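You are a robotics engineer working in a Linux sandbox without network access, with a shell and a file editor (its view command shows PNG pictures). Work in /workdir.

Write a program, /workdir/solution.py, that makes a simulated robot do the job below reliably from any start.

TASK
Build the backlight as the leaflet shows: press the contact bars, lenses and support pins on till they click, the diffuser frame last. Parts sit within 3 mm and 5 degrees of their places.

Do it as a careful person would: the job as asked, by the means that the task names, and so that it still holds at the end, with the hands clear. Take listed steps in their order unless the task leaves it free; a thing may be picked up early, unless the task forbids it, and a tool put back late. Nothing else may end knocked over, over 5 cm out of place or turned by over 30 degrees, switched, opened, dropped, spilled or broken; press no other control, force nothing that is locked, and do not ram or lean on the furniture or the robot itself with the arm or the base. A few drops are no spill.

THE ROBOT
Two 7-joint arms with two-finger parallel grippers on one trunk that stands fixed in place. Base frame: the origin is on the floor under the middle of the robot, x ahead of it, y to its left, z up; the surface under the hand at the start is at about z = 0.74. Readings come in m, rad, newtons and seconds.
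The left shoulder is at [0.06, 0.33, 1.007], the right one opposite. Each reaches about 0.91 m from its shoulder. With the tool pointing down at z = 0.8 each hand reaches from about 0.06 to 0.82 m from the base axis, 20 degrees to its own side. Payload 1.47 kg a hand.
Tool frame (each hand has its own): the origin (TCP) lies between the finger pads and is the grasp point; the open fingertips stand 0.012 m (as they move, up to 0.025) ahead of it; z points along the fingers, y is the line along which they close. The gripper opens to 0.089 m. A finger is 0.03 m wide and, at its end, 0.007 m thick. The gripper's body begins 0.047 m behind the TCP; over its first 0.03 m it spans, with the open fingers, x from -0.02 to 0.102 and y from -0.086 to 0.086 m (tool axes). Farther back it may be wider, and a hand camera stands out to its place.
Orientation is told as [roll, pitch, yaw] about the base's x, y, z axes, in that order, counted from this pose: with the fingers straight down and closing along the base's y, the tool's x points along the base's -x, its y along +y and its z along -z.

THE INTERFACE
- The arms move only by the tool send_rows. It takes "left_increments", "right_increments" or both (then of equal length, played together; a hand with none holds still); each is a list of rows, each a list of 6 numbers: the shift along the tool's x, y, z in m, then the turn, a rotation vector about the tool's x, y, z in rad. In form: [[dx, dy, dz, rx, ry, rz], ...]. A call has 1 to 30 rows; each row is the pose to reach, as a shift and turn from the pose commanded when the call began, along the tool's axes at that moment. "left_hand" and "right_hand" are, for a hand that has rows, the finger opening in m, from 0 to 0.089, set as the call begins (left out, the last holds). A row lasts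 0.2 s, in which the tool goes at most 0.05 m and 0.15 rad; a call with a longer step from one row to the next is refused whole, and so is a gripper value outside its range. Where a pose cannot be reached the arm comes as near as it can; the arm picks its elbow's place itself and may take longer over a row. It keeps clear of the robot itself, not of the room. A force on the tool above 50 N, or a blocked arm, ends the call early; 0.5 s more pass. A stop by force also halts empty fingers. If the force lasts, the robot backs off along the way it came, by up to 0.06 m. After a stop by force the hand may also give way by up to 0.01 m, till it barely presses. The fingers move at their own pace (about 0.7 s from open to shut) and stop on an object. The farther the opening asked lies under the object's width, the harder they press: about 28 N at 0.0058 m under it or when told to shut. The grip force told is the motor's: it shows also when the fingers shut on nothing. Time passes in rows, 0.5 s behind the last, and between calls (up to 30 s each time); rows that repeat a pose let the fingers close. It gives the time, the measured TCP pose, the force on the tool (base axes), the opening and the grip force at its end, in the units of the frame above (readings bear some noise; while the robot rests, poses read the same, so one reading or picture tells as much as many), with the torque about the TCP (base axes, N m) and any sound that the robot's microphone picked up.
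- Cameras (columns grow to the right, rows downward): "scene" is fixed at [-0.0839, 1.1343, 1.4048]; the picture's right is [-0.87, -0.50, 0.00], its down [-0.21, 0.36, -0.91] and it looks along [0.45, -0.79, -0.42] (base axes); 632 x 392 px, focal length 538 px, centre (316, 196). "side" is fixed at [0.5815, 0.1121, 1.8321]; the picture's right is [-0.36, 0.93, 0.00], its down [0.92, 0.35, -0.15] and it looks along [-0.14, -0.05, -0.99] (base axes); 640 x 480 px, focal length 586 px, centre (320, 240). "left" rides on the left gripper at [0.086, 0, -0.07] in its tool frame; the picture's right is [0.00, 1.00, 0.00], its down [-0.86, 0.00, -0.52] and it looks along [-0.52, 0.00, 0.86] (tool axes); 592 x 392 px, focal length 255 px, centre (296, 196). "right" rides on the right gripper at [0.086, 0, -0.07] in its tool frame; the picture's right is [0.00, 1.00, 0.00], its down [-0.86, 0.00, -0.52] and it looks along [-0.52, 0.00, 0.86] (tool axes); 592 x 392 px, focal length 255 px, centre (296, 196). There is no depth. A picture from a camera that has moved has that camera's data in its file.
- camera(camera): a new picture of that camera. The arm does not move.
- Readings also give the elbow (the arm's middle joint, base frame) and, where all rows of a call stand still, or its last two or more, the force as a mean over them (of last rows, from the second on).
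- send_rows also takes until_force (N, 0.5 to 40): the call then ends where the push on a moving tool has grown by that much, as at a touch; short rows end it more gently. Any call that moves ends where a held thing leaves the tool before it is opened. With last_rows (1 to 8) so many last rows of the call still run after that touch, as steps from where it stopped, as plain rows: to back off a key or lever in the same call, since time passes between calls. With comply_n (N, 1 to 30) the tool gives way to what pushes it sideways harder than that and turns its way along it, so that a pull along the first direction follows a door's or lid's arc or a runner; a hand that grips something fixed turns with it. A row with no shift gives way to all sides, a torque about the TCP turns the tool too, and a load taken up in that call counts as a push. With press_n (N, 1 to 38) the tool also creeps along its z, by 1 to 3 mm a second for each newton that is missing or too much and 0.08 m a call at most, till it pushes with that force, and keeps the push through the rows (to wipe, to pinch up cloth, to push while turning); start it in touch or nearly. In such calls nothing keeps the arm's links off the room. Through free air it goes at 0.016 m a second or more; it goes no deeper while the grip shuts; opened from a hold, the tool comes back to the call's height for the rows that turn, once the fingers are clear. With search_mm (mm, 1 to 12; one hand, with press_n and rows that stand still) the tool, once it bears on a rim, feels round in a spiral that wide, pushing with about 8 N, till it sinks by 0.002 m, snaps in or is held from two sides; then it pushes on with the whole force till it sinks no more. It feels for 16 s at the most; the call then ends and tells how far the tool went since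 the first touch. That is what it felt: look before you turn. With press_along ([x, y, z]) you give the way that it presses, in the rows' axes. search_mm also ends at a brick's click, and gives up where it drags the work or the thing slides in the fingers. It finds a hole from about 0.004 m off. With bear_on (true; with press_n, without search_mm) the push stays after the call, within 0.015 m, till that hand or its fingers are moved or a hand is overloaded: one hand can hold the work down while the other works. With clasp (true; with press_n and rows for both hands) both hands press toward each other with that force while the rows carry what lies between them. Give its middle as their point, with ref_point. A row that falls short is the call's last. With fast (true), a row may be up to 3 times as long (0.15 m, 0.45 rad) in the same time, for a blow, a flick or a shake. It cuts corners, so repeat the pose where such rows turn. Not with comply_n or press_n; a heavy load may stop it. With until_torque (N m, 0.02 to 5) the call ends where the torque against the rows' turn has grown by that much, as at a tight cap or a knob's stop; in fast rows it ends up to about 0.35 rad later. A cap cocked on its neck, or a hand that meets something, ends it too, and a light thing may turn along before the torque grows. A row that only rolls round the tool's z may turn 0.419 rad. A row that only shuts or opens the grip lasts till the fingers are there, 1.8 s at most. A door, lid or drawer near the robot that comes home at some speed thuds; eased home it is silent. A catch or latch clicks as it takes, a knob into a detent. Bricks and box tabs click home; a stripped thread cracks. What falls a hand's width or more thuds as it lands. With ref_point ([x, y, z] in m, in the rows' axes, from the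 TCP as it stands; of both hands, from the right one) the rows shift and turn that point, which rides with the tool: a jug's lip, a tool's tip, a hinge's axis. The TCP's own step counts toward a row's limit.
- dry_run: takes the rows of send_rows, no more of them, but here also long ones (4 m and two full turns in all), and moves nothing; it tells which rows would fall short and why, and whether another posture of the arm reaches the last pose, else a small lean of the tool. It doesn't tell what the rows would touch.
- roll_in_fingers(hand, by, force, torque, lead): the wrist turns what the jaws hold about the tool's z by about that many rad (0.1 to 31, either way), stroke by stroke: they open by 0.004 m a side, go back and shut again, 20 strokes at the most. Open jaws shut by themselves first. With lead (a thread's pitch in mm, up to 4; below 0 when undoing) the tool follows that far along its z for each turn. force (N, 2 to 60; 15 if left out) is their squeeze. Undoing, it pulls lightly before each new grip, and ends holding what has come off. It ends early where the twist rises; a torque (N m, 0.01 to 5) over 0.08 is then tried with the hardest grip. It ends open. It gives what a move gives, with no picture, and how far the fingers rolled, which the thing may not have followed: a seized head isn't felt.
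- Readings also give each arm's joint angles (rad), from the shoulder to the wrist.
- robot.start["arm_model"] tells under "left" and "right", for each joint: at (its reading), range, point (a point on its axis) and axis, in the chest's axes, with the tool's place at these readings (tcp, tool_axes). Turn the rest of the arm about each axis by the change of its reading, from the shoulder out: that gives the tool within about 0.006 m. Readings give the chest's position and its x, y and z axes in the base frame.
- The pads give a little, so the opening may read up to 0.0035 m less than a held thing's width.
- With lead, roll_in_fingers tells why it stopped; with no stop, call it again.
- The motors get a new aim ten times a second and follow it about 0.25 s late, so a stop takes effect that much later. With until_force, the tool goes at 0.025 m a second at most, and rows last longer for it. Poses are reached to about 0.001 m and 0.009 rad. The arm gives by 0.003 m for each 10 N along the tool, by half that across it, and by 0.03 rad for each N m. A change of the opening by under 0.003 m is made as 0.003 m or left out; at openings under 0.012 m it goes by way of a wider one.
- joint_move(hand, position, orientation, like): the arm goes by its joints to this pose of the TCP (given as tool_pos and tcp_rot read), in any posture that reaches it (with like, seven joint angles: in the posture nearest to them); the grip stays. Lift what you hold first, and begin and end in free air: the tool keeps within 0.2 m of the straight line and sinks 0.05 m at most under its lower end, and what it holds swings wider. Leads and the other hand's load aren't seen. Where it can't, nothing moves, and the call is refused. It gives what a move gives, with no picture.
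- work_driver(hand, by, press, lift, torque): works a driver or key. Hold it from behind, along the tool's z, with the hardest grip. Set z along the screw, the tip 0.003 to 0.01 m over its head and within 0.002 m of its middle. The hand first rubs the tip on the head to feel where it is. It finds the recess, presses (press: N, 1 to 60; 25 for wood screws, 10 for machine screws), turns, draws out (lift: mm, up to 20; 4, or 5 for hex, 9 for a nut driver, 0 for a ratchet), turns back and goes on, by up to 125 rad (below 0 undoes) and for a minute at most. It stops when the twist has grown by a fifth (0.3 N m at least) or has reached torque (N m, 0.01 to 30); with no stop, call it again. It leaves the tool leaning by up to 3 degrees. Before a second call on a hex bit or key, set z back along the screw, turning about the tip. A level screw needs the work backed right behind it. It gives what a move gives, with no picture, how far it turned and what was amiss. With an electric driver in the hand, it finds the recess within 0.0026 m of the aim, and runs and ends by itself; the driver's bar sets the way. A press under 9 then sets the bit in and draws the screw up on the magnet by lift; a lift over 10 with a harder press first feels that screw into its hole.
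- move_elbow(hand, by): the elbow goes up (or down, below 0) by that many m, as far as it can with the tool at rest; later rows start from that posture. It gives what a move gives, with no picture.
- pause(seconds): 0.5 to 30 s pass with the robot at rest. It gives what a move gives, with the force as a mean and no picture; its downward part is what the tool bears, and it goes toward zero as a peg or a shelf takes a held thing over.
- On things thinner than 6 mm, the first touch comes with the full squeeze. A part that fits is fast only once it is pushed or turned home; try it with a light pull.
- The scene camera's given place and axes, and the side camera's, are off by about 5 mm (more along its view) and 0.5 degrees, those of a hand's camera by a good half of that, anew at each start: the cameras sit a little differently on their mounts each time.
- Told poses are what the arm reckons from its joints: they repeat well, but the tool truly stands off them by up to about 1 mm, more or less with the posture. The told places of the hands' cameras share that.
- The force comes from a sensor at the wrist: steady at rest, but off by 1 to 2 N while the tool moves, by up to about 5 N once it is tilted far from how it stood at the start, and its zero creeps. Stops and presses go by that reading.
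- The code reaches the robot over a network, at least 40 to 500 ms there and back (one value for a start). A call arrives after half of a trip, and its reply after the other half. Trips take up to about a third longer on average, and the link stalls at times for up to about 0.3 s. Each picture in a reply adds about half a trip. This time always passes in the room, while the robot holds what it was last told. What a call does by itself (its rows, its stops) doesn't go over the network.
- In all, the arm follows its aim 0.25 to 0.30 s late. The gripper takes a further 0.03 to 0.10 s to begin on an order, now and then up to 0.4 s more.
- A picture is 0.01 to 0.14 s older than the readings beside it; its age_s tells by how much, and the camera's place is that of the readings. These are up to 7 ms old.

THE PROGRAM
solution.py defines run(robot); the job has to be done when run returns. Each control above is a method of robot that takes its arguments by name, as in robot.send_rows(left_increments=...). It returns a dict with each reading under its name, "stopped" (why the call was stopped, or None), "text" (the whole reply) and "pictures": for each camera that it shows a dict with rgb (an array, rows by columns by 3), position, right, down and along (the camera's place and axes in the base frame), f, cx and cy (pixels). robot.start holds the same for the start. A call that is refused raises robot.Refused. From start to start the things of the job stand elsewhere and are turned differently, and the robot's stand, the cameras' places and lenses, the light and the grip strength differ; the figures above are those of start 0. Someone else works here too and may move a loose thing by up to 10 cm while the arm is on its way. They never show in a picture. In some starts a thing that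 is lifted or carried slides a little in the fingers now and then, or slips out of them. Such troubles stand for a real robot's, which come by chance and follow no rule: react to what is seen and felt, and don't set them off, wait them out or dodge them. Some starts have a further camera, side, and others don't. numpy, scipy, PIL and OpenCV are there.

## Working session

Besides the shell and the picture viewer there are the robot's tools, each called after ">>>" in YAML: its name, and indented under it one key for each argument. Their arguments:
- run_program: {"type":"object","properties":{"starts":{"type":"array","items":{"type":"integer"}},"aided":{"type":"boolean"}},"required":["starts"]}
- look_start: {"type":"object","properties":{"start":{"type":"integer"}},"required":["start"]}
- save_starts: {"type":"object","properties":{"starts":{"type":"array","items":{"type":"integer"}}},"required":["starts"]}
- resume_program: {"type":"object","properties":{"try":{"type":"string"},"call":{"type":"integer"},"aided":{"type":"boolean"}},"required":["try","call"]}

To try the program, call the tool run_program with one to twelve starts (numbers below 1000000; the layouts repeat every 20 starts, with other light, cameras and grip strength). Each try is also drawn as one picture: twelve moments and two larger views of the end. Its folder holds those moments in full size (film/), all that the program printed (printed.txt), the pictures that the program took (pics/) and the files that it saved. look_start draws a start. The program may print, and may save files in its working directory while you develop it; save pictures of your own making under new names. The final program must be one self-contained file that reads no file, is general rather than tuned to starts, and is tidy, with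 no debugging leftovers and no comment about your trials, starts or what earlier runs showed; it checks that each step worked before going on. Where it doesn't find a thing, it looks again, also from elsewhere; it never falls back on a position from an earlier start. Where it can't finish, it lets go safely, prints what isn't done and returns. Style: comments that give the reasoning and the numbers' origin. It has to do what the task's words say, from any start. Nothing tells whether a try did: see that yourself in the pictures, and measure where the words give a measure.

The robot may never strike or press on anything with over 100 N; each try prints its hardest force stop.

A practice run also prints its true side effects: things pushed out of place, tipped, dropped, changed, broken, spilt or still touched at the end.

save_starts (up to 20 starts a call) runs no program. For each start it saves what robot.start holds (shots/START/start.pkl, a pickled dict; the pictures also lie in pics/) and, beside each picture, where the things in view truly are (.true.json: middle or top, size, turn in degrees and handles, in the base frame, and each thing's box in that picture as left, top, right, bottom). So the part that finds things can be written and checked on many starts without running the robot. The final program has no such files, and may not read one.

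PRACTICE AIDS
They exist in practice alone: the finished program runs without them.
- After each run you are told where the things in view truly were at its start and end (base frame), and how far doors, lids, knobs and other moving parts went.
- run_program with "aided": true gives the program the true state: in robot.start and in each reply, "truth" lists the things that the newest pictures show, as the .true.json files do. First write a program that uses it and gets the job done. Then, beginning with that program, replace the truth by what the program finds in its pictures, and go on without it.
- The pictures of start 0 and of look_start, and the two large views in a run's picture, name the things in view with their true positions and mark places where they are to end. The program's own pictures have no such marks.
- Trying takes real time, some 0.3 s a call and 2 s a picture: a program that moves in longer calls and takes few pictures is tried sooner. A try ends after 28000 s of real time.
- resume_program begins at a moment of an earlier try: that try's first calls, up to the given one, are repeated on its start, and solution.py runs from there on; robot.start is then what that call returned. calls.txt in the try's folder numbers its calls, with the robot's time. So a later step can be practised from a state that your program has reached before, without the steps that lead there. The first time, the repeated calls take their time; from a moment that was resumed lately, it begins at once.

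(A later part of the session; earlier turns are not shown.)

```bash
cd /workdir; sed -n 1,290p parts/40_scene*
```

```text
# ---------------------------------------------------------------- the scene

# The table is at about 0.74 m and the board is 10 mm thick; the fit of the pan corrects this.
BOARD_HEIGHT = 0.75
# Where a part may be, in the pan's frame (mm): the board and a hand's width round it.
SEARCH_XS, SEARCH_YS = (-235, 250), (-500, 520)
# Least support for a fit to count. True things get 0.6 to 0.95, chance fits stay under 0.45.
FOUND = 0.5
# From up to this far a pin is 11 px wide, enough to be noticed.
SIGHT = 0.33
# A part that leans less than this is taken as standing upright.
UPRIGHT = np.radians(12)

# First guesses come from patterns laid over a top view: a rectangle that stands out from the
# band round it. A pattern has weights for brightness, yellowness and greenness, the rectangle's
# half width and half length, and from how far to how far out the band runs (mm). A second
# pattern is for a part that has fallen: it looks for the LEDs of a strip in the white pan, and
# for the plain grey body of a bar on its side.
PATTERNS = {PAN: [((0, 0, -1), (66, 116), (10, 24))],
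            STRIP: [((1, 0, 0), (8, 94), (2, 8)), ((0, 1, 0), (2.5, 51), (2, 7))],
            BAR: [((1, 2, 0), (2.5, 22), (1, 5)), ((-1, 0, -5), (6, 45), (4, 10))],
            FRAME: [((1, 0, 0), (58, 108), (8, 16))]}


def top_view(view, xs, ys, z):
    """The picture laid on the plane at height z (rows along x), and where it shows that plane."""
    points = grid(xs, ys, [z])
    shape = len(xs), len(ys)
    steep = unit(view.eye - points)[:, 2] > 0.45
    steep[steep] = view.sees(points[steep])
    return lookup(view.rgb, view.project(points).reshape(*shape, 2)), steep.reshape(shape)


def greenness(rgb):
    """About 0.3 on the board, in its shadows too, and about 0 on everything else."""
    return (rgb[..., 1] - rgb[..., 0]) / (rgb[..., 1] + rgb[..., 0] + 10)


def yellowness(rgb):
    """0.5 and more on copper and on an LED, about 0 on what is white or grey."""
    return np.log((rgb[..., 0] + 10) / (rgb[..., 2] + 10))


def peaks(score, count, apart):
    """The highest local maxima of a map, as (row, column)."""
    tops = np.argwhere((score >= cv2.dilate(score, np.ones((apart, apart)))) & (score > 0))
    return tops[np.argsort(-score[tuple(tops.T)])[:count]]


def guesses(view, shape, z, pattern):
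    """Poses for a pan, strip, bar or frame that lies level with its underside at z, the
    likeliest first."""
    pitch = 4 * MM if shape in (PAN, FRAME) else 2 * MM
    xs, ys = (np.arange(-0.45, 0.45, pitch) + view.eye[k] for k in (0, 1))
    rgb, valid = top_view(view, xs, ys, z + (1 if shape is BAR else 0.7) * shape.corners[:, 2].max())
    if not valid.any():
        return []
    weights, half, (gap, band) = pattern
    hues = [np.log(rgb.mean(2) + 10), np.maximum(yellowness(rgb), 0), np.clip(greenness(rgb), 0, 0.15)]
    layer = np.dstack(hues) @ weights
    layer = np.where(valid, layer, np.median(layer[valid])).astype(np.float32)
    reach = int((np.hypot(*half) + band) * MM / pitch) + 1
    steps = np.arange(-reach, reach + 1) * pitch / MM
    yaws = np.radians(np.arange(-90, 90, 3 if shape is STRIP else 6))
    scores = []
    for yaw in yaws:
        out = np.abs(grid(steps, steps) @ turn(yaw * UP)[:2, :2]).reshape(len(steps), -1, 2) - half
        inside = (out <= 0).all(2)
        sides, ends = ((out[..., k] > gap) & (out[..., k] <= band) & (out[..., 1 - k] <= 0) for k in (0, 1))
        # It has to stand out both ways, which a long edge or wall doesn't.
        scores.append(np.minimum(*(cv2.filter2D(layer, -1, inside / inside.sum() - part / part.sum())
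                                   for part in (sides, ends))))
    scores = np.array(scores)
    return [pose((xs[i], ys[j], z), turn(yaws[scores[:, i, j].argmax()] * UP))
            for i, j in peaks(scores.max(0) * valid, 60, 15)]


def coloured_like(part, view, cover=()):
    """Whether a part has the colours of one: shadows and corners can have its edges, but not
    these. None for a plain grey bar whose copper would be out of sight."""
    def colour(points):
        points = points[view.sees(points, cover)]
        return np.median(view.colours(points), 0) + 5 if len(points) >= 2 else np.full(3, np.nan)

    def patch(xs, ys, z):
        return colour(carry(part.frame, grid(xs, ys, [z]) * MM))

    along = np.linspace(-1, 1, 9)
    if part.shape.round:
        # Lenses and pins are about twice as light as the board or the table round them.
        top = view.colours(part.middle + (np.vstack([1.5 * spokes(8), 4 * spokes(12)]) + 3 * UP) * MM).mean(1)
        return bool(np.median(top) > 1.25 * np.percentile(view.colours(part.middle + 15 * MM * spokes(24)).mean(1), 80))
    if part.shape is STRIP:
        leds = patch([0], [-LED_PITCH, 0, LED_PITCH], 3.5)
        return bool(yellowness(leds) > yellowness(patch([-6, 6], 24 * along, 2)) + 0.15)
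    if part.shape is FRAME:
        return bool(patch(50 * along, 100 * along, DIFFUSER_TOP).mean() > 2 * patch([-70, 70], 110 * along, 22).mean())
    stripe, body = patch([0], 18 * along, 11), patch([-5.5, 5.5], 40 * along, 11)
    if unit(view.eye - part.middle) @ part.axis > 0.25 and not np.isnan(stripe[0]):
        # A highlight bleaches the copper.
        return bool(stripe[0] > 1.3 * body[0] and (yellowness(stripe) > yellowness(body) + 0.2 or stripe[0] > 240))
    body = colour(part.spine(0.028) + 6 * MM * part.upper)
    return None if greenness(body) < 0.08 and yellowness(body) < 0.35 else False


def evenness(lens, views, cover):
    """From 1 to -1, whether a lens's underside looks flat where it should show; 0 if it doesn't
    show. A flat face varies by 1 to 2 % about a smooth slope, a dome by 5 % and more."""
    disc = np.vstack([radius * MM * spokes(24) for radius in (1.5, 3, 4.5, 5.5, 6.5, 7.5)])
    points, verdicts = carry(lens.frame, disc), []
    for view in views:
        shows = view.sees(points, cover)
        if unit(view.eye - lens.middle) @ lens.axis < -0.4 and shows.mean() > 0.5:
            grey = view.colours(points[shows]).mean(1) + 5
            slope = np.column_stack([disc[shows, :2], np.ones(len(grey))])
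            rough = np.std(grey - slope @ np.linalg.lstsq(slope, grey, rcond=None)[0]) / np.median(grey)
            verdicts.append(np.clip(np.log2(0.035 / (rough + 1e-4)), -1, 1))
    return float(np.mean(verdicts)) if verdicts else 0


def lyings(thorough):
    """The ways that a small part can lie: shape, tilt (degrees), heading of its axis and how
    much less likely that is. Other tilts than these first ones need something to lean on."""
    ways = [(LENS, 0, 0, 0), (LENS, 180, 0, 0), (PIN, 0, 0, 0)]
    ways += [(PIN, 90, k, 0) for k in range(0, 360, 15 if thorough else 45)]
    if thorough:
        ways += [(LENS, tilt, k, 0.06) for tilt in (28, 56, 90, 122, 150) for k in range(0, 360, 20)]
        ways += [(PIN, tilt, k, 0.08) for tilt in (50, 126) for k in range(0, 360, 30)]
    else:
        ways += [(LENS, 70, k, 0.06) for k in range(0, 360, 60)]
    return ways


def resting_freedom(part):
    """How a fit may move a part that lies on the bench."""
    if not part.shape.round:
        return freedom(4, 4, 0.7, yaw=4) if part.upper[2] > 0.9999 else freedom(4, 4, 2, 3, 3, 4)
    if abs(part.frame[2, 2]) > 0.999:
        return freedom(3, 3, 0.7)
    axes = turn(heading(part.frame[:3, 2]) * UP)
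    if part.shape is PIN and abs(part.frame[2, 2]) < 0.01:
        return freedom(3, 3, 0.7, yaw=10)
    return freedom(3, 3, 2, pitch=12, yaw=10, axes=axes)


class Scene:
    """What is known of the bench: the pan with what is seated in it, and the loose things."""

    def __init__(self):
        self.pan = None
        self.leaflet = None
        self.seated = []  # things in the pan's frame
        self.loose = []  # things in the base frame
        self.spots = np.zeros((0, 3))  # places where a part could lie, in the base frame
        self.worth = np.zeros(0)  # for each, how much it is worth a look: 0 once it has been seen
        self.hunches = []  # sightings too weak to count, for when nothing better is left
        self.blanks = []  # places where a part was sighted but a close look showed none
        self.astray = False  # whether a part has fallen or is missing: it may lie anywhere, and anyhow

    def at(self, x, y, z=0):
        """Base frame place of a point given in the pan's frame, in mm."""
        return carry(self.pan.frame, np.array([x, y, z]) * MM)

    def placed(self, part):
        """A seated part in the base frame."""
        return Thing(part.shape, self.pan.frame @ part.frame)

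    def fixed(self):
        solids = [self.pan.solid, (self.pan.frame, BENCH.boxes)]
        solids += [self.placed(part).solid for part in self.seated]
        return solids + ([self.leaflet.solid] if self.leaflet else [])

    def solids(self, but=None):
        return self.fixed() + [thing.solid for thing in self.loose if thing is not but]

    def floor(self, points):
        """Height of the highest wide, level surface under each point."""
        boxes = [BENCH.boxes[0], BENCH.boxes[1], PAN.boxes[4]]
        boxes += [np.sort(carry(part.frame, STRIP.boxes[0]), 0) for part in self.seated if part.shape is STRIP]
        boxes, local = np.array(boxes), carry(inverse(self.pan.frame), points)[:, None, :2]
        under = ((local >= boxes[:, 0, :2]) & (local <= boxes[:, 1, :2])).all(2)
        return self.pan.frame[2, 3] + np.where(under, boxes[:, 1, 2], TABLE_TOP * MM).max(1)

    def in_pan(self, point):
        return (np.abs(carry(inverse(self.pan.frame), point)[:2]) < PAN.corners.max(0)[:2]).all()

    def may_lie_at(self, point):
        """Whether a loose part is looked for there. The pan is full of things that look like
        one, so it is searched only when a part has gone missing."""
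        x, y, _ = carry(inverse(self.pan.frame), point) / MM
        within = SEARCH_XS[0] < x < SEARCH_XS[1] and SEARCH_YS[0] < y < SEARCH_YS[1]
        return within and (self.astray or not self.in_pan(point))

    def is_loose(self, part):
        """False for a fit that has caught a seated part, or a boss or rail."""
        return Boxes(self.fixed()).gaps(part.middle[None] + 2 * MM * UP)[0] > 0 and not any(
            self.same_place(part, other) and abs(part.middle[2] - other.middle[2]) < 5 * MM
            for other in map(self.placed, self.seated))

    # The pan and the leaflet

    def find_pan(self, view):
        """Looks for the pan all over the picture."""
        height = self.pan.frame[2, 3] if self.pan else BOARD_HEIGHT
        cover = lambda pan: [(pan.frame @ part.frame, part.shape.boxes) for part in self.seated]
        pans = [Thing(PAN, frame) for frame in guesses(view, PAN, height, PATTERNS[PAN][0])[:4]]
        for pan in pans:
            settle(pan, [view], 0.016, freedom(5, 5, 8, yaw=4), cover(pan))
        scores = [settle(pan, [view], 0.004, freedom(5, 5, 8, yaw=4), cover(pan)) for pan in pans]
        if not pans or max(scores) < FOUND:
            return False
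        self.pan = pans[int(np.argmax(scores))]
        return True

    def track_pan(self, view, cover=()):
        """Fits the pan, with the strips that are seated in it, afresh: the board is loose, and
        each arm's reckoning is off by up to 1 mm in a way that depends on its posture."""
        strips = [part for part in self.seated if part.shape is STRIP]
        edges = [np.column_stack([carry(part.frame, STRIP.edges[:, :3]), STRIP.edges[:, 3:6] @ part.frame[:3, :3].T,
                                  STRIP.edges[:, 6:]]) for part in strips]
        whole = Thing(Shape("pan", PAN.boxes, [PAN.edges, *edges]), self.pan.frame)
        cover = [*cover, *(self.placed(part).solid for part in self.seated)]
        # A search could slide it along edges that leave one direction open, so none is made first.
        for span in (0, 0.015):
            whole.frame = self.pan.frame
            if settle(whole, [view], span, freedom(2, 2, 1.5, yaw=0.7), cover) > FOUND:
                self.pan.frame = whole.frame
                return True
        return False

    def shows_seated(self, seat, view):
        """Whether the picture shows the seat's part within 2.5 mm and 2 degrees of its place."""
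        self.track_pan(view)
        cover = self.fixed()
        place, part = self.placed(seat), self.placed(seat)
        fit([(part, freedom(1.5, 1.5, 1, 0 if seat.shape.round else 1, 0, 1, place.frame[:3, :3]))], [view], cover)
        turned = angle_between(part.frame[:3, 1], place.frame[:3, 1])
        return (support(part, [view], cover) > FOUND - 0.1 and distance(part.frame, place.frame) < 2.5 * MM
                and turned < np.radians(2))

    def find_leaflet(self, views):
        """The leaflet stands somewhere behind the board and leans away from the robot."""
        shifts = grid(np.arange(-60, 61, 2), np.arange(-160, 161, 5), [0]) * MM @ self.pan.frame[:3, :3].T
        cover, tries = self.fixed()[:2], []
        for yaw in np.radians(np.arange(-14, 15, 1.5)):
            axes = self.pan.frame[:3, :3] @ turn(yaw * UP) @ turn([0, -LEAFLET_SLOPE, 0])
            page = Thing(LEAFLET, pose(self.at(175, 0, LEAFLET_LIP), axes))
            scores = slide(page, views, shifts, cover)
            tries.append((scores.max(), Thing(LEAFLET, shifted(page.frame, shifts[scores.argmax()]))))
        page = max(tries, key=lambda entry: entry[0])[1]
        fit([(page, freedom(4, 6, 1, yaw=2))], views, cover, reaches=(6, 4, 3, 2))
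        if support(page, views, cover) < 0.25:
            # Not seen: keep clear of all the places where it could stand.
            axes = self.pan.frame[:3, :3] @ turn([0, -LEAFLET_SLOPE, 0])
            page = Thing(Shape("leaflet", [box((0, 330), (-330, 330), (-200, 0))]), pose(self.at(150, 0, TABLE_TOP), axes))
        self.leaflet = page

    # Loose parts

    def begin_search(self):
        """Counts the whole bench as unseen; the board is the likelier place for a part."""
        local = grid(np.arange(*SEARCH_XS, 15), np.arange(*SEARCH_YS, 15), [0])
        spots = carry(self.pan.frame, local * MM)
        spots[:, 2] = self.floor(spots) + 7 * MM
        free = Boxes(self.fixed()).gaps(spots) > 4 * MM
        off_board = np.maximum(0, np.maximum([BOARD_XS[0], BOARD_YS[0]] - local[:, :2],
                                             local[:, :2] - [BOARD_XS[1], BOARD_YS[1]])).max(1)
        self.spots, self.worth = spots[free], np.where(off_board < 45, 1, 0.2)[free]
        self.blanks = []

    def unseen(self, around):
        """The places not yet seen, and their worth for a part that is expected near `around`."""
        spots, worth = self.spots[self.worth > 0], self.worth[self.worth > 0]
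        return spots, worth * np.where(np.linalg.norm((spots - around)[:, :2], axis=1) < 0.25, 1, 0.15)

    def doubt(self, place):
        """A part may have been moved, or have fallen, to anywhere within 13 cm of this place."""
        self.worth[np.linalg.norm((self.spots - place)[:, :2], axis=1) < 0.13] = 2

    def take_in(self, view):
        """Notes all loose things that the picture shows, and drops those that it shows to be gone."""
        self.loose = [thing for thing in self.loose if not self.is_gone(thing, view)]
        for shape in (FRAME, STRIP, BAR):
            if sum(part.shape is shape for part in self.seated) < sum(part.shape is shape for part in SEATS):
                self.find_long(view, shape)
        self.find_small(view)
        near = (self.worth > 0) & (np.linalg.norm(self.spots - view.eye, axis=1) < SIGHT)
        near[near] = view.sees(self.spots[near], self.fixed())
```

```bash
cd /workdir; sed -n 290,530p parts/40_scene*
```

```text
        near[near] = view.sees(self.spots[near], self.fixed())
        self.worth[near] = 0

    def is_gone(self, thing, view):
        """Whether the picture shows the thing's place well, but not the thing."""
        cover = self.solids(but=thing)
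        near = np.linalg.norm(thing.middle - view.eye) < (0.8 if thing.shape.round else 1.3) * SIGHT
        if not near or self.share_in_view(thing, view, cover) < 0.75:
            return False
        return settle(Thing(thing.shape, thing.frame), [view], 0.004, resting_freedom(thing), cover) < FOUND - 0.15

    @staticmethod
    def share_in_view(thing, view, cover):
        """The share of a thing's upper face that the picture would show."""
        low, high = thing.shape.corners.min(0), thing.shape.corners.max(0)
        points = carry(thing.frame, grid(*np.linspace(low, high, 5).T[:2], [(low[2] + high[2]) / 2]))
        points[:, 2] = carry(thing.frame, thing.shape.corners)[:, 2].max()
        return view.sees(points, cover).mean()

    def candidates(self, shape):
        """The sighted things that may be a part of this shape, the most promising first. From
        afar a lens and a pin can be mistaken for each other."""
        things = [thing for thing in self.loose
                  if thing.shape is shape or (shape.round and thing.shape.round and not thing.seen)]
        return sorted(things, key=lambda thing: (thing.trouble, thing.shape is not shape, not thing.fresh,
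                                                 distance(thing.frame, self.pan.frame) - thing.score))

    def leads(self, shape):
        """The hunches that may be a part of this shape, the strongest first."""
        things = [thing for thing in self.hunches if thing.shape is shape or (shape.round and thing.shape.round)]
        return sorted(things, key=lambda thing: -thing.score)

    def sighted(self, part, coloured):
        """Notes a fit from a search picture as a part or as a hunch."""
        part.score -= 0.15 * (coloured is False)
        rivals = [other for other in self.loose if self.same_place(part, other)]
        if (any(other.seen or other.score > part.score for other in rivals) or not self.is_loose(part)
                or any(np.linalg.norm((place - part.middle)[:2]) < 0.008 for place in self.blanks)):
            return
        if part.score > FOUND and coloured and not self.in_pan(part.middle):
            self.remember(part)
        elif part.score > FOUND - 0.2:
            # What shows in several pictures is more likely to be there.
            alike = [part] + [other for other in self.hunches if self.same_place(part, other)]
            self.hunches = [other for other in self.hunches if other not in alike]
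            best, *others = sorted(alike, key=lambda thing: -thing.score)
            best.score += 0.1 * sum(other.score for other in others)
            self.hunches.append(best)

    def remember(self, part):
        """Adds a part, in place of any that was thought to lie there."""
        self.hunches = [other for other in self.hunches if not self.same_place(part, other)]
        for other in self.loose:
            if self.same_place(part, other):
                part.trouble = other.trouble
        self.loose = [other for other in self.loose if not self.same_place(part, other)] + [part]

    def forget(self, part):
        self.loose = [other for other in self.loose if other is not part]
        self.hunches = [other for other in self.hunches if other is not part]

    @staticmethod
    def same_place(a, b):
        if a.shape.round and b.shape.round:
            return np.linalg.norm((a.middle - b.middle)[:2]) < 0.011
        near = 1.5 * a.shape.corners[:, 0].max()
        return a.shape is b.shape and np.linalg.norm((a.spine(near)[:, None] - b.spine(near))[..., :2], axis=2).min() < near

    @staticmethod
    def laid(part, ground, view):
        """A long part, moved along the line of sight and tilted till it rests on the ground (a
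        function for its height): of the planes that touch the ground's high points under the
        part, it takes the one that is lowest under its middle."""
        part = part.turned(swing(part.upper, UP))
        across = np.cross(part.frame[:3, 1], UP)
        width, length, height = np.abs((carry(part.frame, part.shape.corners) - part.middle)
                                       @ np.column_stack([across, part.frame[:3, 1], UP])).max(0)
        # Its place is unsure, so what lies under its outer 3 mm doesn't count.
        foot = rectangle(width / MM - 3, length / MM - 3, 0, ANY, pitch=2)[:, :2] @ [across, part.frame[:3, 1]]
        for _ in range(2):
            points = np.column_stack([foot[:, :2], ground(part.middle + foot)])
            planes = ConvexHull(np.vstack([points, np.zeros(3)])).equations
            planes = np.vstack([planes[planes[:, 2] > 0.75], np.r_[UP, -points[:, 2].max()]])
            plane = planes[np.argmin(-planes[:, 3] / planes[:, 2])]
            line = view.eye - part.middle
            part.frame = shifted(part.frame, ((height - plane[3]) / plane[2] - part.middle[2]) * line / line[2])
        return part.turned(swing(UP, plane[:3]))

    def round_about(self, shape):
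        """What a long part can lie on or behind."""
        return self.fixed() + [thing.solid for thing in self.loose if thing.shape is FRAME and shape is not FRAME]

    def likeness(self, part, views):
        """A long part's support. Any two parallel lines fit the sides of a bar without its
        copper, so its ends then count as much."""
        cover = [self.pan.solid]
        score = support(part, views, cover)
        if part.shape is BAR and part.tilt > UPRIGHT:
            score = (score + support(part, views, cover + [(part.frame, block(10.5, 42, -2.5, 13.5)[None])])) / 2
        return score

    def jiggled(self, part, views):
        """The best fit from starts scattered round a long part's pose: where it rests in a way
        that the bench's boxes don't explain, its parallel edges are easily mixed up."""
        width, length, _ = part.shape.corners.max(0) / MM
        way = freedom(2, 2, 3, *np.degrees([6 / length, 4 / width, 2 / length]), part.frame[:3, :3])
        best = part
        for amounts in np.random.default_rng(0).normal(size=(40, 6)):
            other = Thing(part.shape, twisted(best.frame, amounts @ way))
            settle(other, views, 4 * MM, way, [self.pan.solid])
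            other.score = self.likeness(other, views)
            best = max(best, other, key=lambda thing: thing.score)
        # A level pose on the floor is the surer one, if it fits nearly as well.
        return best if best.score > part.score + 0.06 * (part.upper[2] > 0.9999) else part

    def identify_long(self, guess, views, span):
        """The strip, bar or frame within `span` of a guess, as it would rest there, and whether
        it has the colours of one."""
        cover, tries = [self.pan.solid], []
        tumbled = guess.shape is BAR and (self.astray or guess.fresh or guess.tilt > UPRIGHT)
        for roll in np.radians([0, 90, 180, 270] if tumbled else [0]):
            for ground in (Boxes(self.round_about(guess.shape)).tops, self.floor):
                part = guess.turned(roll * guess.frame[:3, 1])
                for reach in (span, 3 * MM):
                    part = self.laid(part, ground, views[0])
                    settle(part, views, reach, resting_freedom(part), cover)
                part.score = self.likeness(part, views)
                verdicts = [coloured_like(part, view, cover) for view in views]
                tries.append((part, True if True in verdicts else False if False in verdicts else None))
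                # Beside a wall it may have been put on top of it by mistake; else one try will do.
                if part.upper[2] > 0.9999:
                    break
        return max(tries, key=lambda entry: entry[0].score + {True: 0.15, None: 0, False: -0.15}[entry[1]])

    def find_long(self, view, shape):
        """Notes the strips, bars or frames that the picture shows."""
        height = self.pan.frame[2, 3] + (RAIL_TOP * MM if shape is STRIP else 0)
        for pattern in PATTERNS[shape][:1 + self.astray]:
            parts = [Thing(shape, frame) for frame in guesses(view, shape, height, pattern)]
            # The table's front edge, just before the board, would bring many false guesses.
            parts = (part for part in parts if self.may_lie_at(part.middle) and self.may_lie_at(part.middle - [0.025, 0, 0])
                     and view.sees(part.spine(), self.round_about(shape)).mean() > 0.4)
            for guess in itertools.islice(parts, 6 if shape is BAR else 3):
                part, coloured = self.identify_long(guess, [view], 0.009)
                # A piece of it fits in more ways than one.
                part.score *= self.share_in_view(part, view, [self.pan.solid])
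                self.sighted(part, coloured)

    def confirm(self, thing, views):
        """What close views show at the place where a thing was sighted; None if nothing."""
        part, coloured = (self.identify(thing.middle, views), True) if thing.shape.round else (
            self.identify_long(thing, views, 0.012))
        if not part.shape.round and (self.astray or part.upper[2] < 0.9999) and part.score > FOUND - 0.25:
            part = self.jiggled(part, views)
        if part.score < FOUND or coloured is False or not self.is_loose(part):
            self.blanks.append(thing.middle)
            return None
        part.seen, part.trouble = True, thing.trouble
        self.remember(part)
        return part

    def refit(self, part, view):
        """Fits a part once more, from right over it. False if it isn't there any more."""
        cover = self.solids(but=part)
        if part.shape.round and not view.sees(part.middle[None] + 5 * MM * UP, cover)[0]:
            return True
        again = Thing(part.shape, part.frame)
        way, span = (freedom(2, 2, 0.3), 3 * MM) if part.shape.round else (freedom(2, 2, 0.7, yaw=1), 5 * MM)
        if settle(again, [view], span, way, cover) < FOUND - 0.1 or distance(again.frame, part.frame) > 1.3 * span:
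            return False
        part.frame = again.frame
        return True

    def fit_held(self, part, view):
        """Fits a part that is in the fingers, and gives its support. It can only have turned and
        shifted in the plane of the pads, or slid down between them; the frame then sags too."""
        axes, shaded = view.tool[:3, :3], part.shape.round
        way = (freedom(2, 0.4, 0.5, axes=axes) if part.shape.round else
               freedom(2, 0.5, 1, 2, 1, 0.5, axes) if part.shape is FRAME else freedom(2, 0.4, 0.5, 0.5, 2, 0.5, axes))
        grasp = carry(view.tool, 0.02 * UP)
        sag = np.cross(UP, unit(part.middle - grasp)) * (part.shape is FRAME)
        tries = []
        for slid in (0, 2.5, 5, 7.5):
            again = Thing(part.shape, shifted(pivot(grasp, 0.01 * slid * sag) @ part.frame, -slid * MM * UP))
            fit([(again, way)], [view], shaded=shaded, reaches=(6, 4, 3, 2, 2))
            tries.append((support(again, [view], shaded=shaded) - 0.12 * (slid > 0), again.frame))
        score, part.frame = max(tries, key=lambda entry: entry[0])
        return score

    def find_small(self, view):
        """Notes the lenses and pins that the picture shows: blobs of their size, lighter or less
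        green than what is round them, whose outline fits."""
        pitch, height = 1.5 * MM, self.pan.frame[2, 3] + 4 * MM
        xs, ys = (np.arange(-0.3, 0.3, pitch) + view.eye[k] for k in (0, 1))
        rgb, valid = top_view(view, xs, ys, height)
        layer = cv2.GaussianBlur(np.log(rgb[..., 2] + 10) - 2 * greenness(rgb), (0, 0), 4.5 * MM / pitch)
        xx, yy, xy = (cv2.Sobel(layer, -1, a, b, ksize=3) / 4 for a, b in ((2, 0), (0, 2), (1, 1)))
        # The lesser curvature is high on a blob but not on a line or an edge.
        blob = (-(xx + yy) / 2 - np.hypot((xx - yy) / 2, xy)) * (4.5 * MM / pitch) ** 2
        cover = self.fixed() + [thing.solid for thing in self.loose if not thing.shape.round]
        solids = Boxes(cover)
        for i, j in peaks(((blob - 0.012) * valid).astype(np.float32), 60, 7):
            place = np.array([xs[i], ys[j], height])
            for _ in range(2):
                drop = (self.floor(place[None])[0] + 6 * MM - view.eye[2]) / (place - view.eye)[2]
                place = view.eye + drop * (place - view.eye)
            known = [part.middle for part in self.loose if part.shape.round] + self.blanks
            if (self.may_lie_at(place) and solids.gaps(place[None])[0] > 2 * MM and view.sees(place[None], cover)[0]
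                    and not any(np.linalg.norm((other - place)[:2]) < 0.008 for other in known)):
                part = self.identify(place, [view], thorough=False)
                self.sighted(part, coloured_like(part, view))

    def identify(self, place, views, thorough=True):
        """The small part near `place` and the way it lies: each posture is slid over the
        pictures, the best few are fitted, and the one with the most support wins."""
        cover = self.fixed() + [thing.solid for thing in self.loose if not thing.shape.round]
        steps = np.arange(-8, 8.1, 1) * MM if thorough else np.arange(-6, 6.1, 1.5) * MM
        shifts = grid(steps, steps, [0])
        ground = self.floor(place[None])[0]
        shifts[:, 2] = self.floor(place + shifts) - ground
        solids, tries = Boxes(cover), []
        for shape, tilt, bearing, doubt in lyings(thorough):
            part = Thing(shape, pose(axes=turn(np.radians(bearing) * UP) @ turn([0, np.radians(tilt), 0])))
            part.frame = shifted(part.frame, np.r_[(place - part.middle)[:2], ground - part.bottom])
            scores = slide(part, views, shifts, cover)
            part.frame = shifted(part.frame, shifts[scores.argmax()])
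            round_it = np.r_[part.middle[:2], part.bottom + 4 * MM] + 12 * MM * spokes(16)
            if tilt % 90 == 0 or solids.gaps(round_it).min() < 0:
                tries.append((scores.max() - doubt, doubt, part))
        flat, tilted = tries[:3], sorted(tries[3:], key=lambda entry: -entry[0])
        lying, leaning = [e for e in tilted if not e[1]], [e for e in tilted if e[1]]
        finals = []
        for _, doubt, part in flat + (lying[:3] + leaning[:8] if thorough else lying[:1] + leaning[:1]):
            fit([(part, resting_freedom(part))], views, cover, reaches=(2, 2, 2))
            even = 0.3 * evenness(part, views, cover) if part.shape is LENS else 0
            score = support(part, views, cover) - doubt + min(even, 0)
            part.score = score + max(even, 0) * (score > FOUND - 0.1) / 2
            finals.append(part)
        return max(finals, key=lambda part: part.score)
```

```bash
cd /workdir; cat parts/50_arm*
```

```text
# ---------------------------------------------------------------- the arms

FINGERS_DOWN = np.diag([-1.0, 1.0, -1.0])
WIDE_OPEN = 0.088
# The hand camera in the tool frame, as the robot's description gives it.
CAMERA = pose((0.086, 0, -0.07), turn([0, -0.543, 0]) @ turn([0, 0, np.pi / 2]))


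class Setback(Exception):
    """A step didn't work; the job looks again and goes on from what it then finds."""


class Refusal(Setback):
    """The robot has refused a call; nothing has moved."""


def attitude(yaw, lean=0.0):
    """Tool axes: fingers down, turned by yaw, leaning about the line along which they close
    (a lean above 0 raises the camera's side)."""
    return turn(yaw * UP) @ turn([0, lean, 0]) @ FINGERS_DOWN


class Linkage:
    """The joints of one arm, from the model that the robot gives."""

    def __init__(self, model, chest):
        self.chest, self.told = chest, np.array(model["at"])
        self.points, self.axes = np.array(model["point"]), unit(model["axis"])
        self.tool = pose(model["tcp"], np.transpose(model["tool_axes"]))
        self.low, self.high = np.transpose(model["range"])

    def place(self, angles):
        """The tool's pose and each joint's point and axis, in the base frame."""
        frame, points, axes = self.chest, [], []
        for point, axis, change in zip(self.points, self.axes, angles - self.told):
            points.append(carry(frame, point))
            axes.append(frame[:3, :3] @ axis)
            spin = turn(change * axis)
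            frame = frame @ pose(point - spin @ point, spin)
        return frame @ self.tool, np.array(points), np.array(axes)

    def solve(self, angles, goal, free=np.ones(7)):
        """The angles at which the tool is at the goal, by the least motion of the free joints;
        None if it doesn't get there."""
        for _ in range(30):
            tool, points, axes = self.place(angles)
            miss = twist_between(tool, goal)
            if np.linalg.norm(miss) < 0.001:
                return angles
            slopes = np.hstack([np.cross(axes, tool[:3, 3] - points), axes]).T * free
            step = slopes.T @ np.linalg.solve(slopes @ slopes.T + 2e-5 * np.eye(6), miss)
            angles = angles + step * min(1, 0.4 / np.abs(step).max())
        return None

    def allows(self, angles, obstacles=None):
        """Whether the joints are 0.1 rad off their stops, and the links (65 mm in radius) off
        the obstacles."""
        if angles is None or np.any(angles < self.low + 0.1) or np.any(angles > self.high - 0.1):
            return False
        return obstacles is None or obstacles.gaps(self.place(angles)[1][2:]).min() > 0.065

    def trace(self, angles, rows, obstacles):
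        """The angles after the rows, which the robot follows by the least motion too. None if
        that isn't allowed, or if the joints whirl, as they do where two axes line up."""
        for row in rows:
            before, angles = angles, self.solve(angles, row)
            if not self.allows(angles, obstacles) or np.abs(angles - before).max() > 0.45:
                return None
        return angles


class Arm:
    """One arm with its gripper and camera. `readings` is shared and always the newest."""

    def __init__(self, robot, readings, name):
        self.robot, self.readings, self.name = robot, readings, name
        self.side = 1 if name == "left" else -1
        chest = pose(readings["chest position"], np.transpose(readings["chest axes"]))
        self.linkage = Linkage(readings["arm_model"][name], chest)
        self.shoulder = carry(chest, self.linkage.points[0])
        self.rest = pose((0.33, self.side * 0.44, 0.98), attitude(self.side * np.pi / 2))
        self.aim = self.tool  # rows count from the commanded pose, which no reading tells
        picture = readings["pictures"][name]
        axes = turn(rotation_vector(np.column_stack([picture["right"], picture["down"], picture["along"]])))
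        self.mount = inverse(self.tool) @ pose(picture["position"], axes)  # the camera in the tool frame
        self.held = None  # the thing in the fingers, in the tool frame
        self.width = 0  # the opening with which they first held it
        self.origin = None  # the tool's pose when they did
        self.clicked = False  # whether a click has been heard since it was last set to False

    @property
    def tool(self):
        axes = Rotation.from_euler("xyz", self.readings[self.name + "_tcp_rot"]).as_matrix()
        return pose(self.readings[self.name + "_tool_pos"], axes @ FINGERS_DOWN)

    @property
    def angles(self):
        return np.array(self.readings[self.name + "_joint angles"])

    @property
    def opening(self):
        return self.readings[self.name + "_grip_width"]

    @property
    def force(self):
        return np.array(self.readings[self.name + "_force"])

    @property
    def load(self):
        """The held thing in the base frame."""
        return Thing(self.held.shape, self.tool @ self.held.frame)

    def call(self, control, **arguments):
        """Uses one of the robot's controls and notes what it replies."""
        try:
            reply = getattr(self.robot, control)(**arguments)
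        except self.robot.Refused as refusal:
            raise Refusal(f"{control} was refused: {refusal}") from None
        self.readings.update(reply)
        self.clicked |= re.search(r"heard:.*(snap|click)", reply["text"]) is not None
        return reply

    def look(self):
        picture = self.call("camera", camera=self.name)["pictures"][self.name]
        return View(picture, self.tool, self.mount, self.opening)

    # What the arm can reach

    def wrist(self, frame):
        """The wrist, 0.247 m behind the TCP in the arm's model, as seen from the shoulder."""
        return frame[:3, 3] - 0.247 * frame[:3, 2] - self.shoulder

    def stretch(self, frame):
        """Distance from the shoulder to the sixth joint, which is offset from the tool's axis by
        0.076 m. It is 0.649 m with the arm straight, and about 0.16 m with it folded."""
        wrist = self.wrist(frame)
        along = wrist @ frame[:3, 2]
        return np.hypot(along, np.linalg.norm(wrist - along * frame[:3, 2]) - 0.076)

    def wind(self, frame):
        """About how far the last joint is from its lower stop, 0 to 2 pi."""
        level = turn(swing(frame[:3, 2], -UP)) @ frame[:3, :3]
        return self.side * (heading(-level[:, 0]) - heading(self.wrist(frame))) % (2 * np.pi)

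    def strain(self, frame):
        """Cost of a pose that is near the arm's limits; infinite beyond them."""
        stretch, wind = self.stretch(frame), self.wind(frame)
        # An arm that points more than about 65 degrees to the other side meets the trunk.
        across = -self.side * heading(self.wrist(frame))
        if not (0.18 < stretch < 0.641 and 0.3 < wind < 2 * np.pi - 0.3 and across < 1.1):
            return np.inf
        return (max(0, stretch - 0.615) * 120 + max(0, 0.24 - stretch) * 40 + max(0, abs(wind - np.pi) - 2.3) * 4
                + max(0, across - 0.9) * 15)

    def postures(self, goal, obstacles=None):
        """Angles for a pose whose fingers point roughly down: first with the elbow straight up
        (the third joint at 0), then with it a little to either side."""
        for roll in (0, -0.5, 0.5, -1, 1):
            guess = [-self.side * heading(self.wrist(goal)) - roll, -0.2, roll, 1.9, 0, 1.3, self.wind(goal) - np.pi]
            angles = self.linkage.solve(np.array(guess), goal, free=np.arange(7) != 2)
            if self.linkage.allows(angles, obstacles):
                yield angles

    def pulled_in(self, frame, stretch=0.63):
        """The pose, drawn toward the shoulder if it is too far out."""
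        inward = -unit(self.wrist(frame) * [1, 1, 0])
        for _ in range(3):
            frame = shifted(frame, max(0, self.stretch(frame) - stretch) * inward)
        return frame

    def raised(self, frame, height):
        """The pose, lifted to that height if it is lower. The arm's reach is less up there."""
        return self.pulled_in(shifted(frame, max(0, height - frame[2, 3]) * UP), max(0.635, self.stretch(frame)))

    def between(self, start, end, step=0.04):
        """Rows from one pose to another. The yaw goes the way round that keeps the last joint
        off its stops, which may be the longer way."""
        def stance(frame):
            yaw = heading(self.wrist(frame)) + self.side * self.wind(frame)
            return np.r_[frame[:3, 3], yaw, rotation_vector(attitude(yaw).T @ frame[:3, :3])]

        a, b = stance(start), stance(end)
        if np.linalg.norm(twist_between(start, end)[3:]) < 0.3:
            b[3] = a[3] + (b[3] - a[3] + np.pi) % (2 * np.pi) - np.pi
        # A row may turn 0.15 rad.
        count = int(max(np.linalg.norm((b - a)[:3]) / step, np.linalg.norm((b - a)[3:]) / 0.13)) + 1
        return [pose(s[:3], attitude(s[3]) @ turn(s[4:])) for s in np.linspace(a, b, count + 1)[1:]]

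    def route(self, start, end, obstacles, opening, held):
        """Rows that carry a part up, across and down, as low as leaves 2 cm of room, so that it
        can't fall far. The arm lags by a row and a half, so the corners and the end are
        repeated. None if there is no such way."""
        hand = hand_boxes(opening)
        for rise in (0, 0.015, 0.03, 0.05, 0.08, 0.12):
            first, last = (self.raised(frame, max(start[2, 3], end[2, 3]) + rise) for frame in (start, end))
            if all(obstacles.room(frame, hand, 0.02) >= 0.02
                   and obstacles.room(frame @ held.frame, held.shape.boxes, 0.02) >= 0.02
                   for frame in [first] + self.between(first, last, step=0.025)):
                up = self.between(start, first) + [first] if distance(start, first) > 2 * MM else []
                down = [last] + self.between(last, end, step=0.03) if distance(last, end) > 2 * MM else []
                return up + self.between(first, last) + down + [end]
        return None

    def flight(self, goal, posture, obstacles, ground):
        """A way for the empty hand to a pose and posture: rows up, a move by the joints (its
        end and the angles there), rows down. Such a move may sink by 5 cm, and the board's
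        walls are 4 cm high, so it is made 11 cm or more over the ground. None if there is none."""
        for height in (0.11, 0.16, 0.22):
            first, last = (self.raised(frame, ground + height) for frame in (self.aim, goal))
            up = self.between(self.aim, first) if distance(self.aim, first) > MM else []
            start = self.linkage.trace(self.angles, up, None) if up else self.angles
            end = self.linkage.trace(posture, self.between(goal, last), obstacles)
            if start is not None and end is not None and all(
                    obstacles.room(tool, hand_boxes(WIDE_OPEN), 0.02) >= 0.02 and obstacles.gaps(points[2:]).min() > 0.05
                    for tool, points, _ in map(self.linkage.place, np.linspace(start, end, 16)[1:])):
                return up, (last, end), self.between(last, goal, step=0.03) + [goal]
        return None

    def rows(self, poses):
        return [twist_between(np.eye(4), inverse(self.aim) @ frame).tolist() for frame in poses]

    def reaches(self, poses):
        """Whether the robot's dry run, which also knows its body and other arm, reaches the poses."""
        picked = np.unique(np.linspace(0, len(poses) - 1, 30).round().astype(int))
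        reply = self.call("dry_run", **{self.name + "_increments": self.rows([poses[k] for k in picked])})
        return "fall short" not in reply["text"]

    # Moving

    def send(self, poses, opening=None, **options):
        """One call of send_rows."""
        options[self.name + "_increments"] = self.rows(poses)
        if opening is not None:
            options[self.name + "_hand"] = float(np.clip(opening, 0, WIDE_OPEN))
        reply = self.call("send_rows", **options)
        miss = twist_between(poses[-1], self.tool)
        arrived = np.linalg.norm(miss[:3]) < 4 * MM and np.linalg.norm(miss[3:]) < 0.035
        self.aim = poses[-1] if arrived and not reply["stopped"] else self.tool
        return reply

    def follow(self, poses, opening=None):
        """Moves through free air."""
        # 20 rows turn less than half a turn, beyond which a rotation vector is ambiguous.
        for part in np.array_split(np.array(poses), -(-len(poses) // 20)):
            # The arm lags, so the last pose is given twice.
            reply = self.send([*part, part[-1]], opening)
            if reply["stopped"]:
                raise Setback(f"the {self.name} arm was {reply['stopped']}")
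            if distance(self.tool, part[-1]) > 0.01 or angle_between(self.tool[:3, 0], part[-1][:3, 0]) > 0.1:
                raise Setback(f"the {self.name} arm fell short")

    def move(self, goal, opening=None, step=0.03):
        self.follow(self.between(self.aim, goal, step), opening)

    def rise(self, height):
        self.move(self.pulled_in(shifted(self.aim, height * UP), 0.644), step=0.02)

    def grip(self, opening):
        """The fingers need 0.7 s for their whole way, and may begin 0.4 s late."""
        return self.send([self.aim] * 4, opening)

    def align(self, goal, point=(0, 0, 0), tolerance=0.45 * MM):
        """Brings a point of the tool frame to where it is at the goal pose. The arm ends up to
        1 mm and half a degree off its aim, but its readings tell by how much."""
        self.move(goal)
        for _ in range(4):
            miss = twist_between(self.tool @ pose(point), goal @ pose(point))
            if np.linalg.norm(miss[:2]) < tolerance and np.linalg.norm(miss[3:]) < 0.006:
                return
            miss[3:] *= np.abs(miss[3:]) > 0.004
            # The arm moves in steps of about 1 mm, so a full correction would overshoot.
            self.send([twisted(self.aim @ pose(point), 0.65 * miss) @ inverse(pose(point))])

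    def lower(self, way, beyond, force=3.0, down=-UP):
        """Goes down till something is felt, and tells whether it was. The touch is expected
        after `way`, and felt for that far `beyond`. The force reading may jump as the arm sets
        off, so an early stop counts only if it comes again at a slow pace."""
        expected = self.aim[:3, 3] + way * down
        while self.sink((expected - self.aim[:3, 3]) @ down, beyond, force, down):
            if (expected - self.aim[:3, 3]) @ down < 5 * MM or self.sink(0, 3 * MM, force, down):
                return True
        return False

    def sink(self, way, beyond, force, down):
        """From 4 mm before the end of `way` on it goes at 5 mm a second, since a stop takes
        0.25 s and the arm is stiff (3 N a mm)."""
        start, quick = self.aim, max(way - 4 * MM, 0)
        drops = np.linspace(0, quick, int(quick / (4 * MM)) + 2)[1:] if quick else []
        drops = np.r_[drops, np.linspace(quick, way + beyond, int(max(way + beyond - quick, 0) / MM) + 2)[1:]]
        for part in np.array_split(drops, -(-len(drops) // 30)):
            if self.send([shifted(start, drop * down) for drop in part], until_force=force)["stopped"]:
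                # The commanded pose now lies on the rows' line, as far along as the tool got.
                self.aim = shifted(start, (self.tool - start)[:3, 3] @ down * down)
                return True
        return False

    def press(self, force, search=None):
        """Presses straight down, feeling round for the seat if asked to. Tells whether it
        clicked, and leaves no push behind that would drag the board at the next move."""
        options = {"press_n": force, "press_along": (-UP @ self.aim[:3, :3]).tolist()}
        options.update({"search_mm": search} if search else {"comply_n": 2})
        reply = self.send([self.aim] * 10, **options)
        if not reply["stopped"]:
            self.aim = self.tool
            self.send([self.aim] * 6, press_n=1, press_along=options["press_along"], comply_n=2)
        self.aim = self.tool
        return self.clicked

    def swing_to(self, goal, posture):
        """Goes through free air by the joints. Rows would let the elbow drift outward."""
        angles = Rotation.from_matrix(goal[:3, :3] @ FINGERS_DOWN).as_euler("xyz")
        try:
            reply = self.call("joint_move", hand=self.name, position=goal[:3, 3].tolist(),
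                              orientation=angles.tolist(), like=posture.tolist())
        except Refusal:
            return False
        self.aim = goal if distance(goal, self.tool) < 4 * MM and not reply["stopped"] else self.tool
        if reply["stopped"]:
            raise Setback(f"the {self.name} arm was stopped: {reply['stopped']}")
        return True
```

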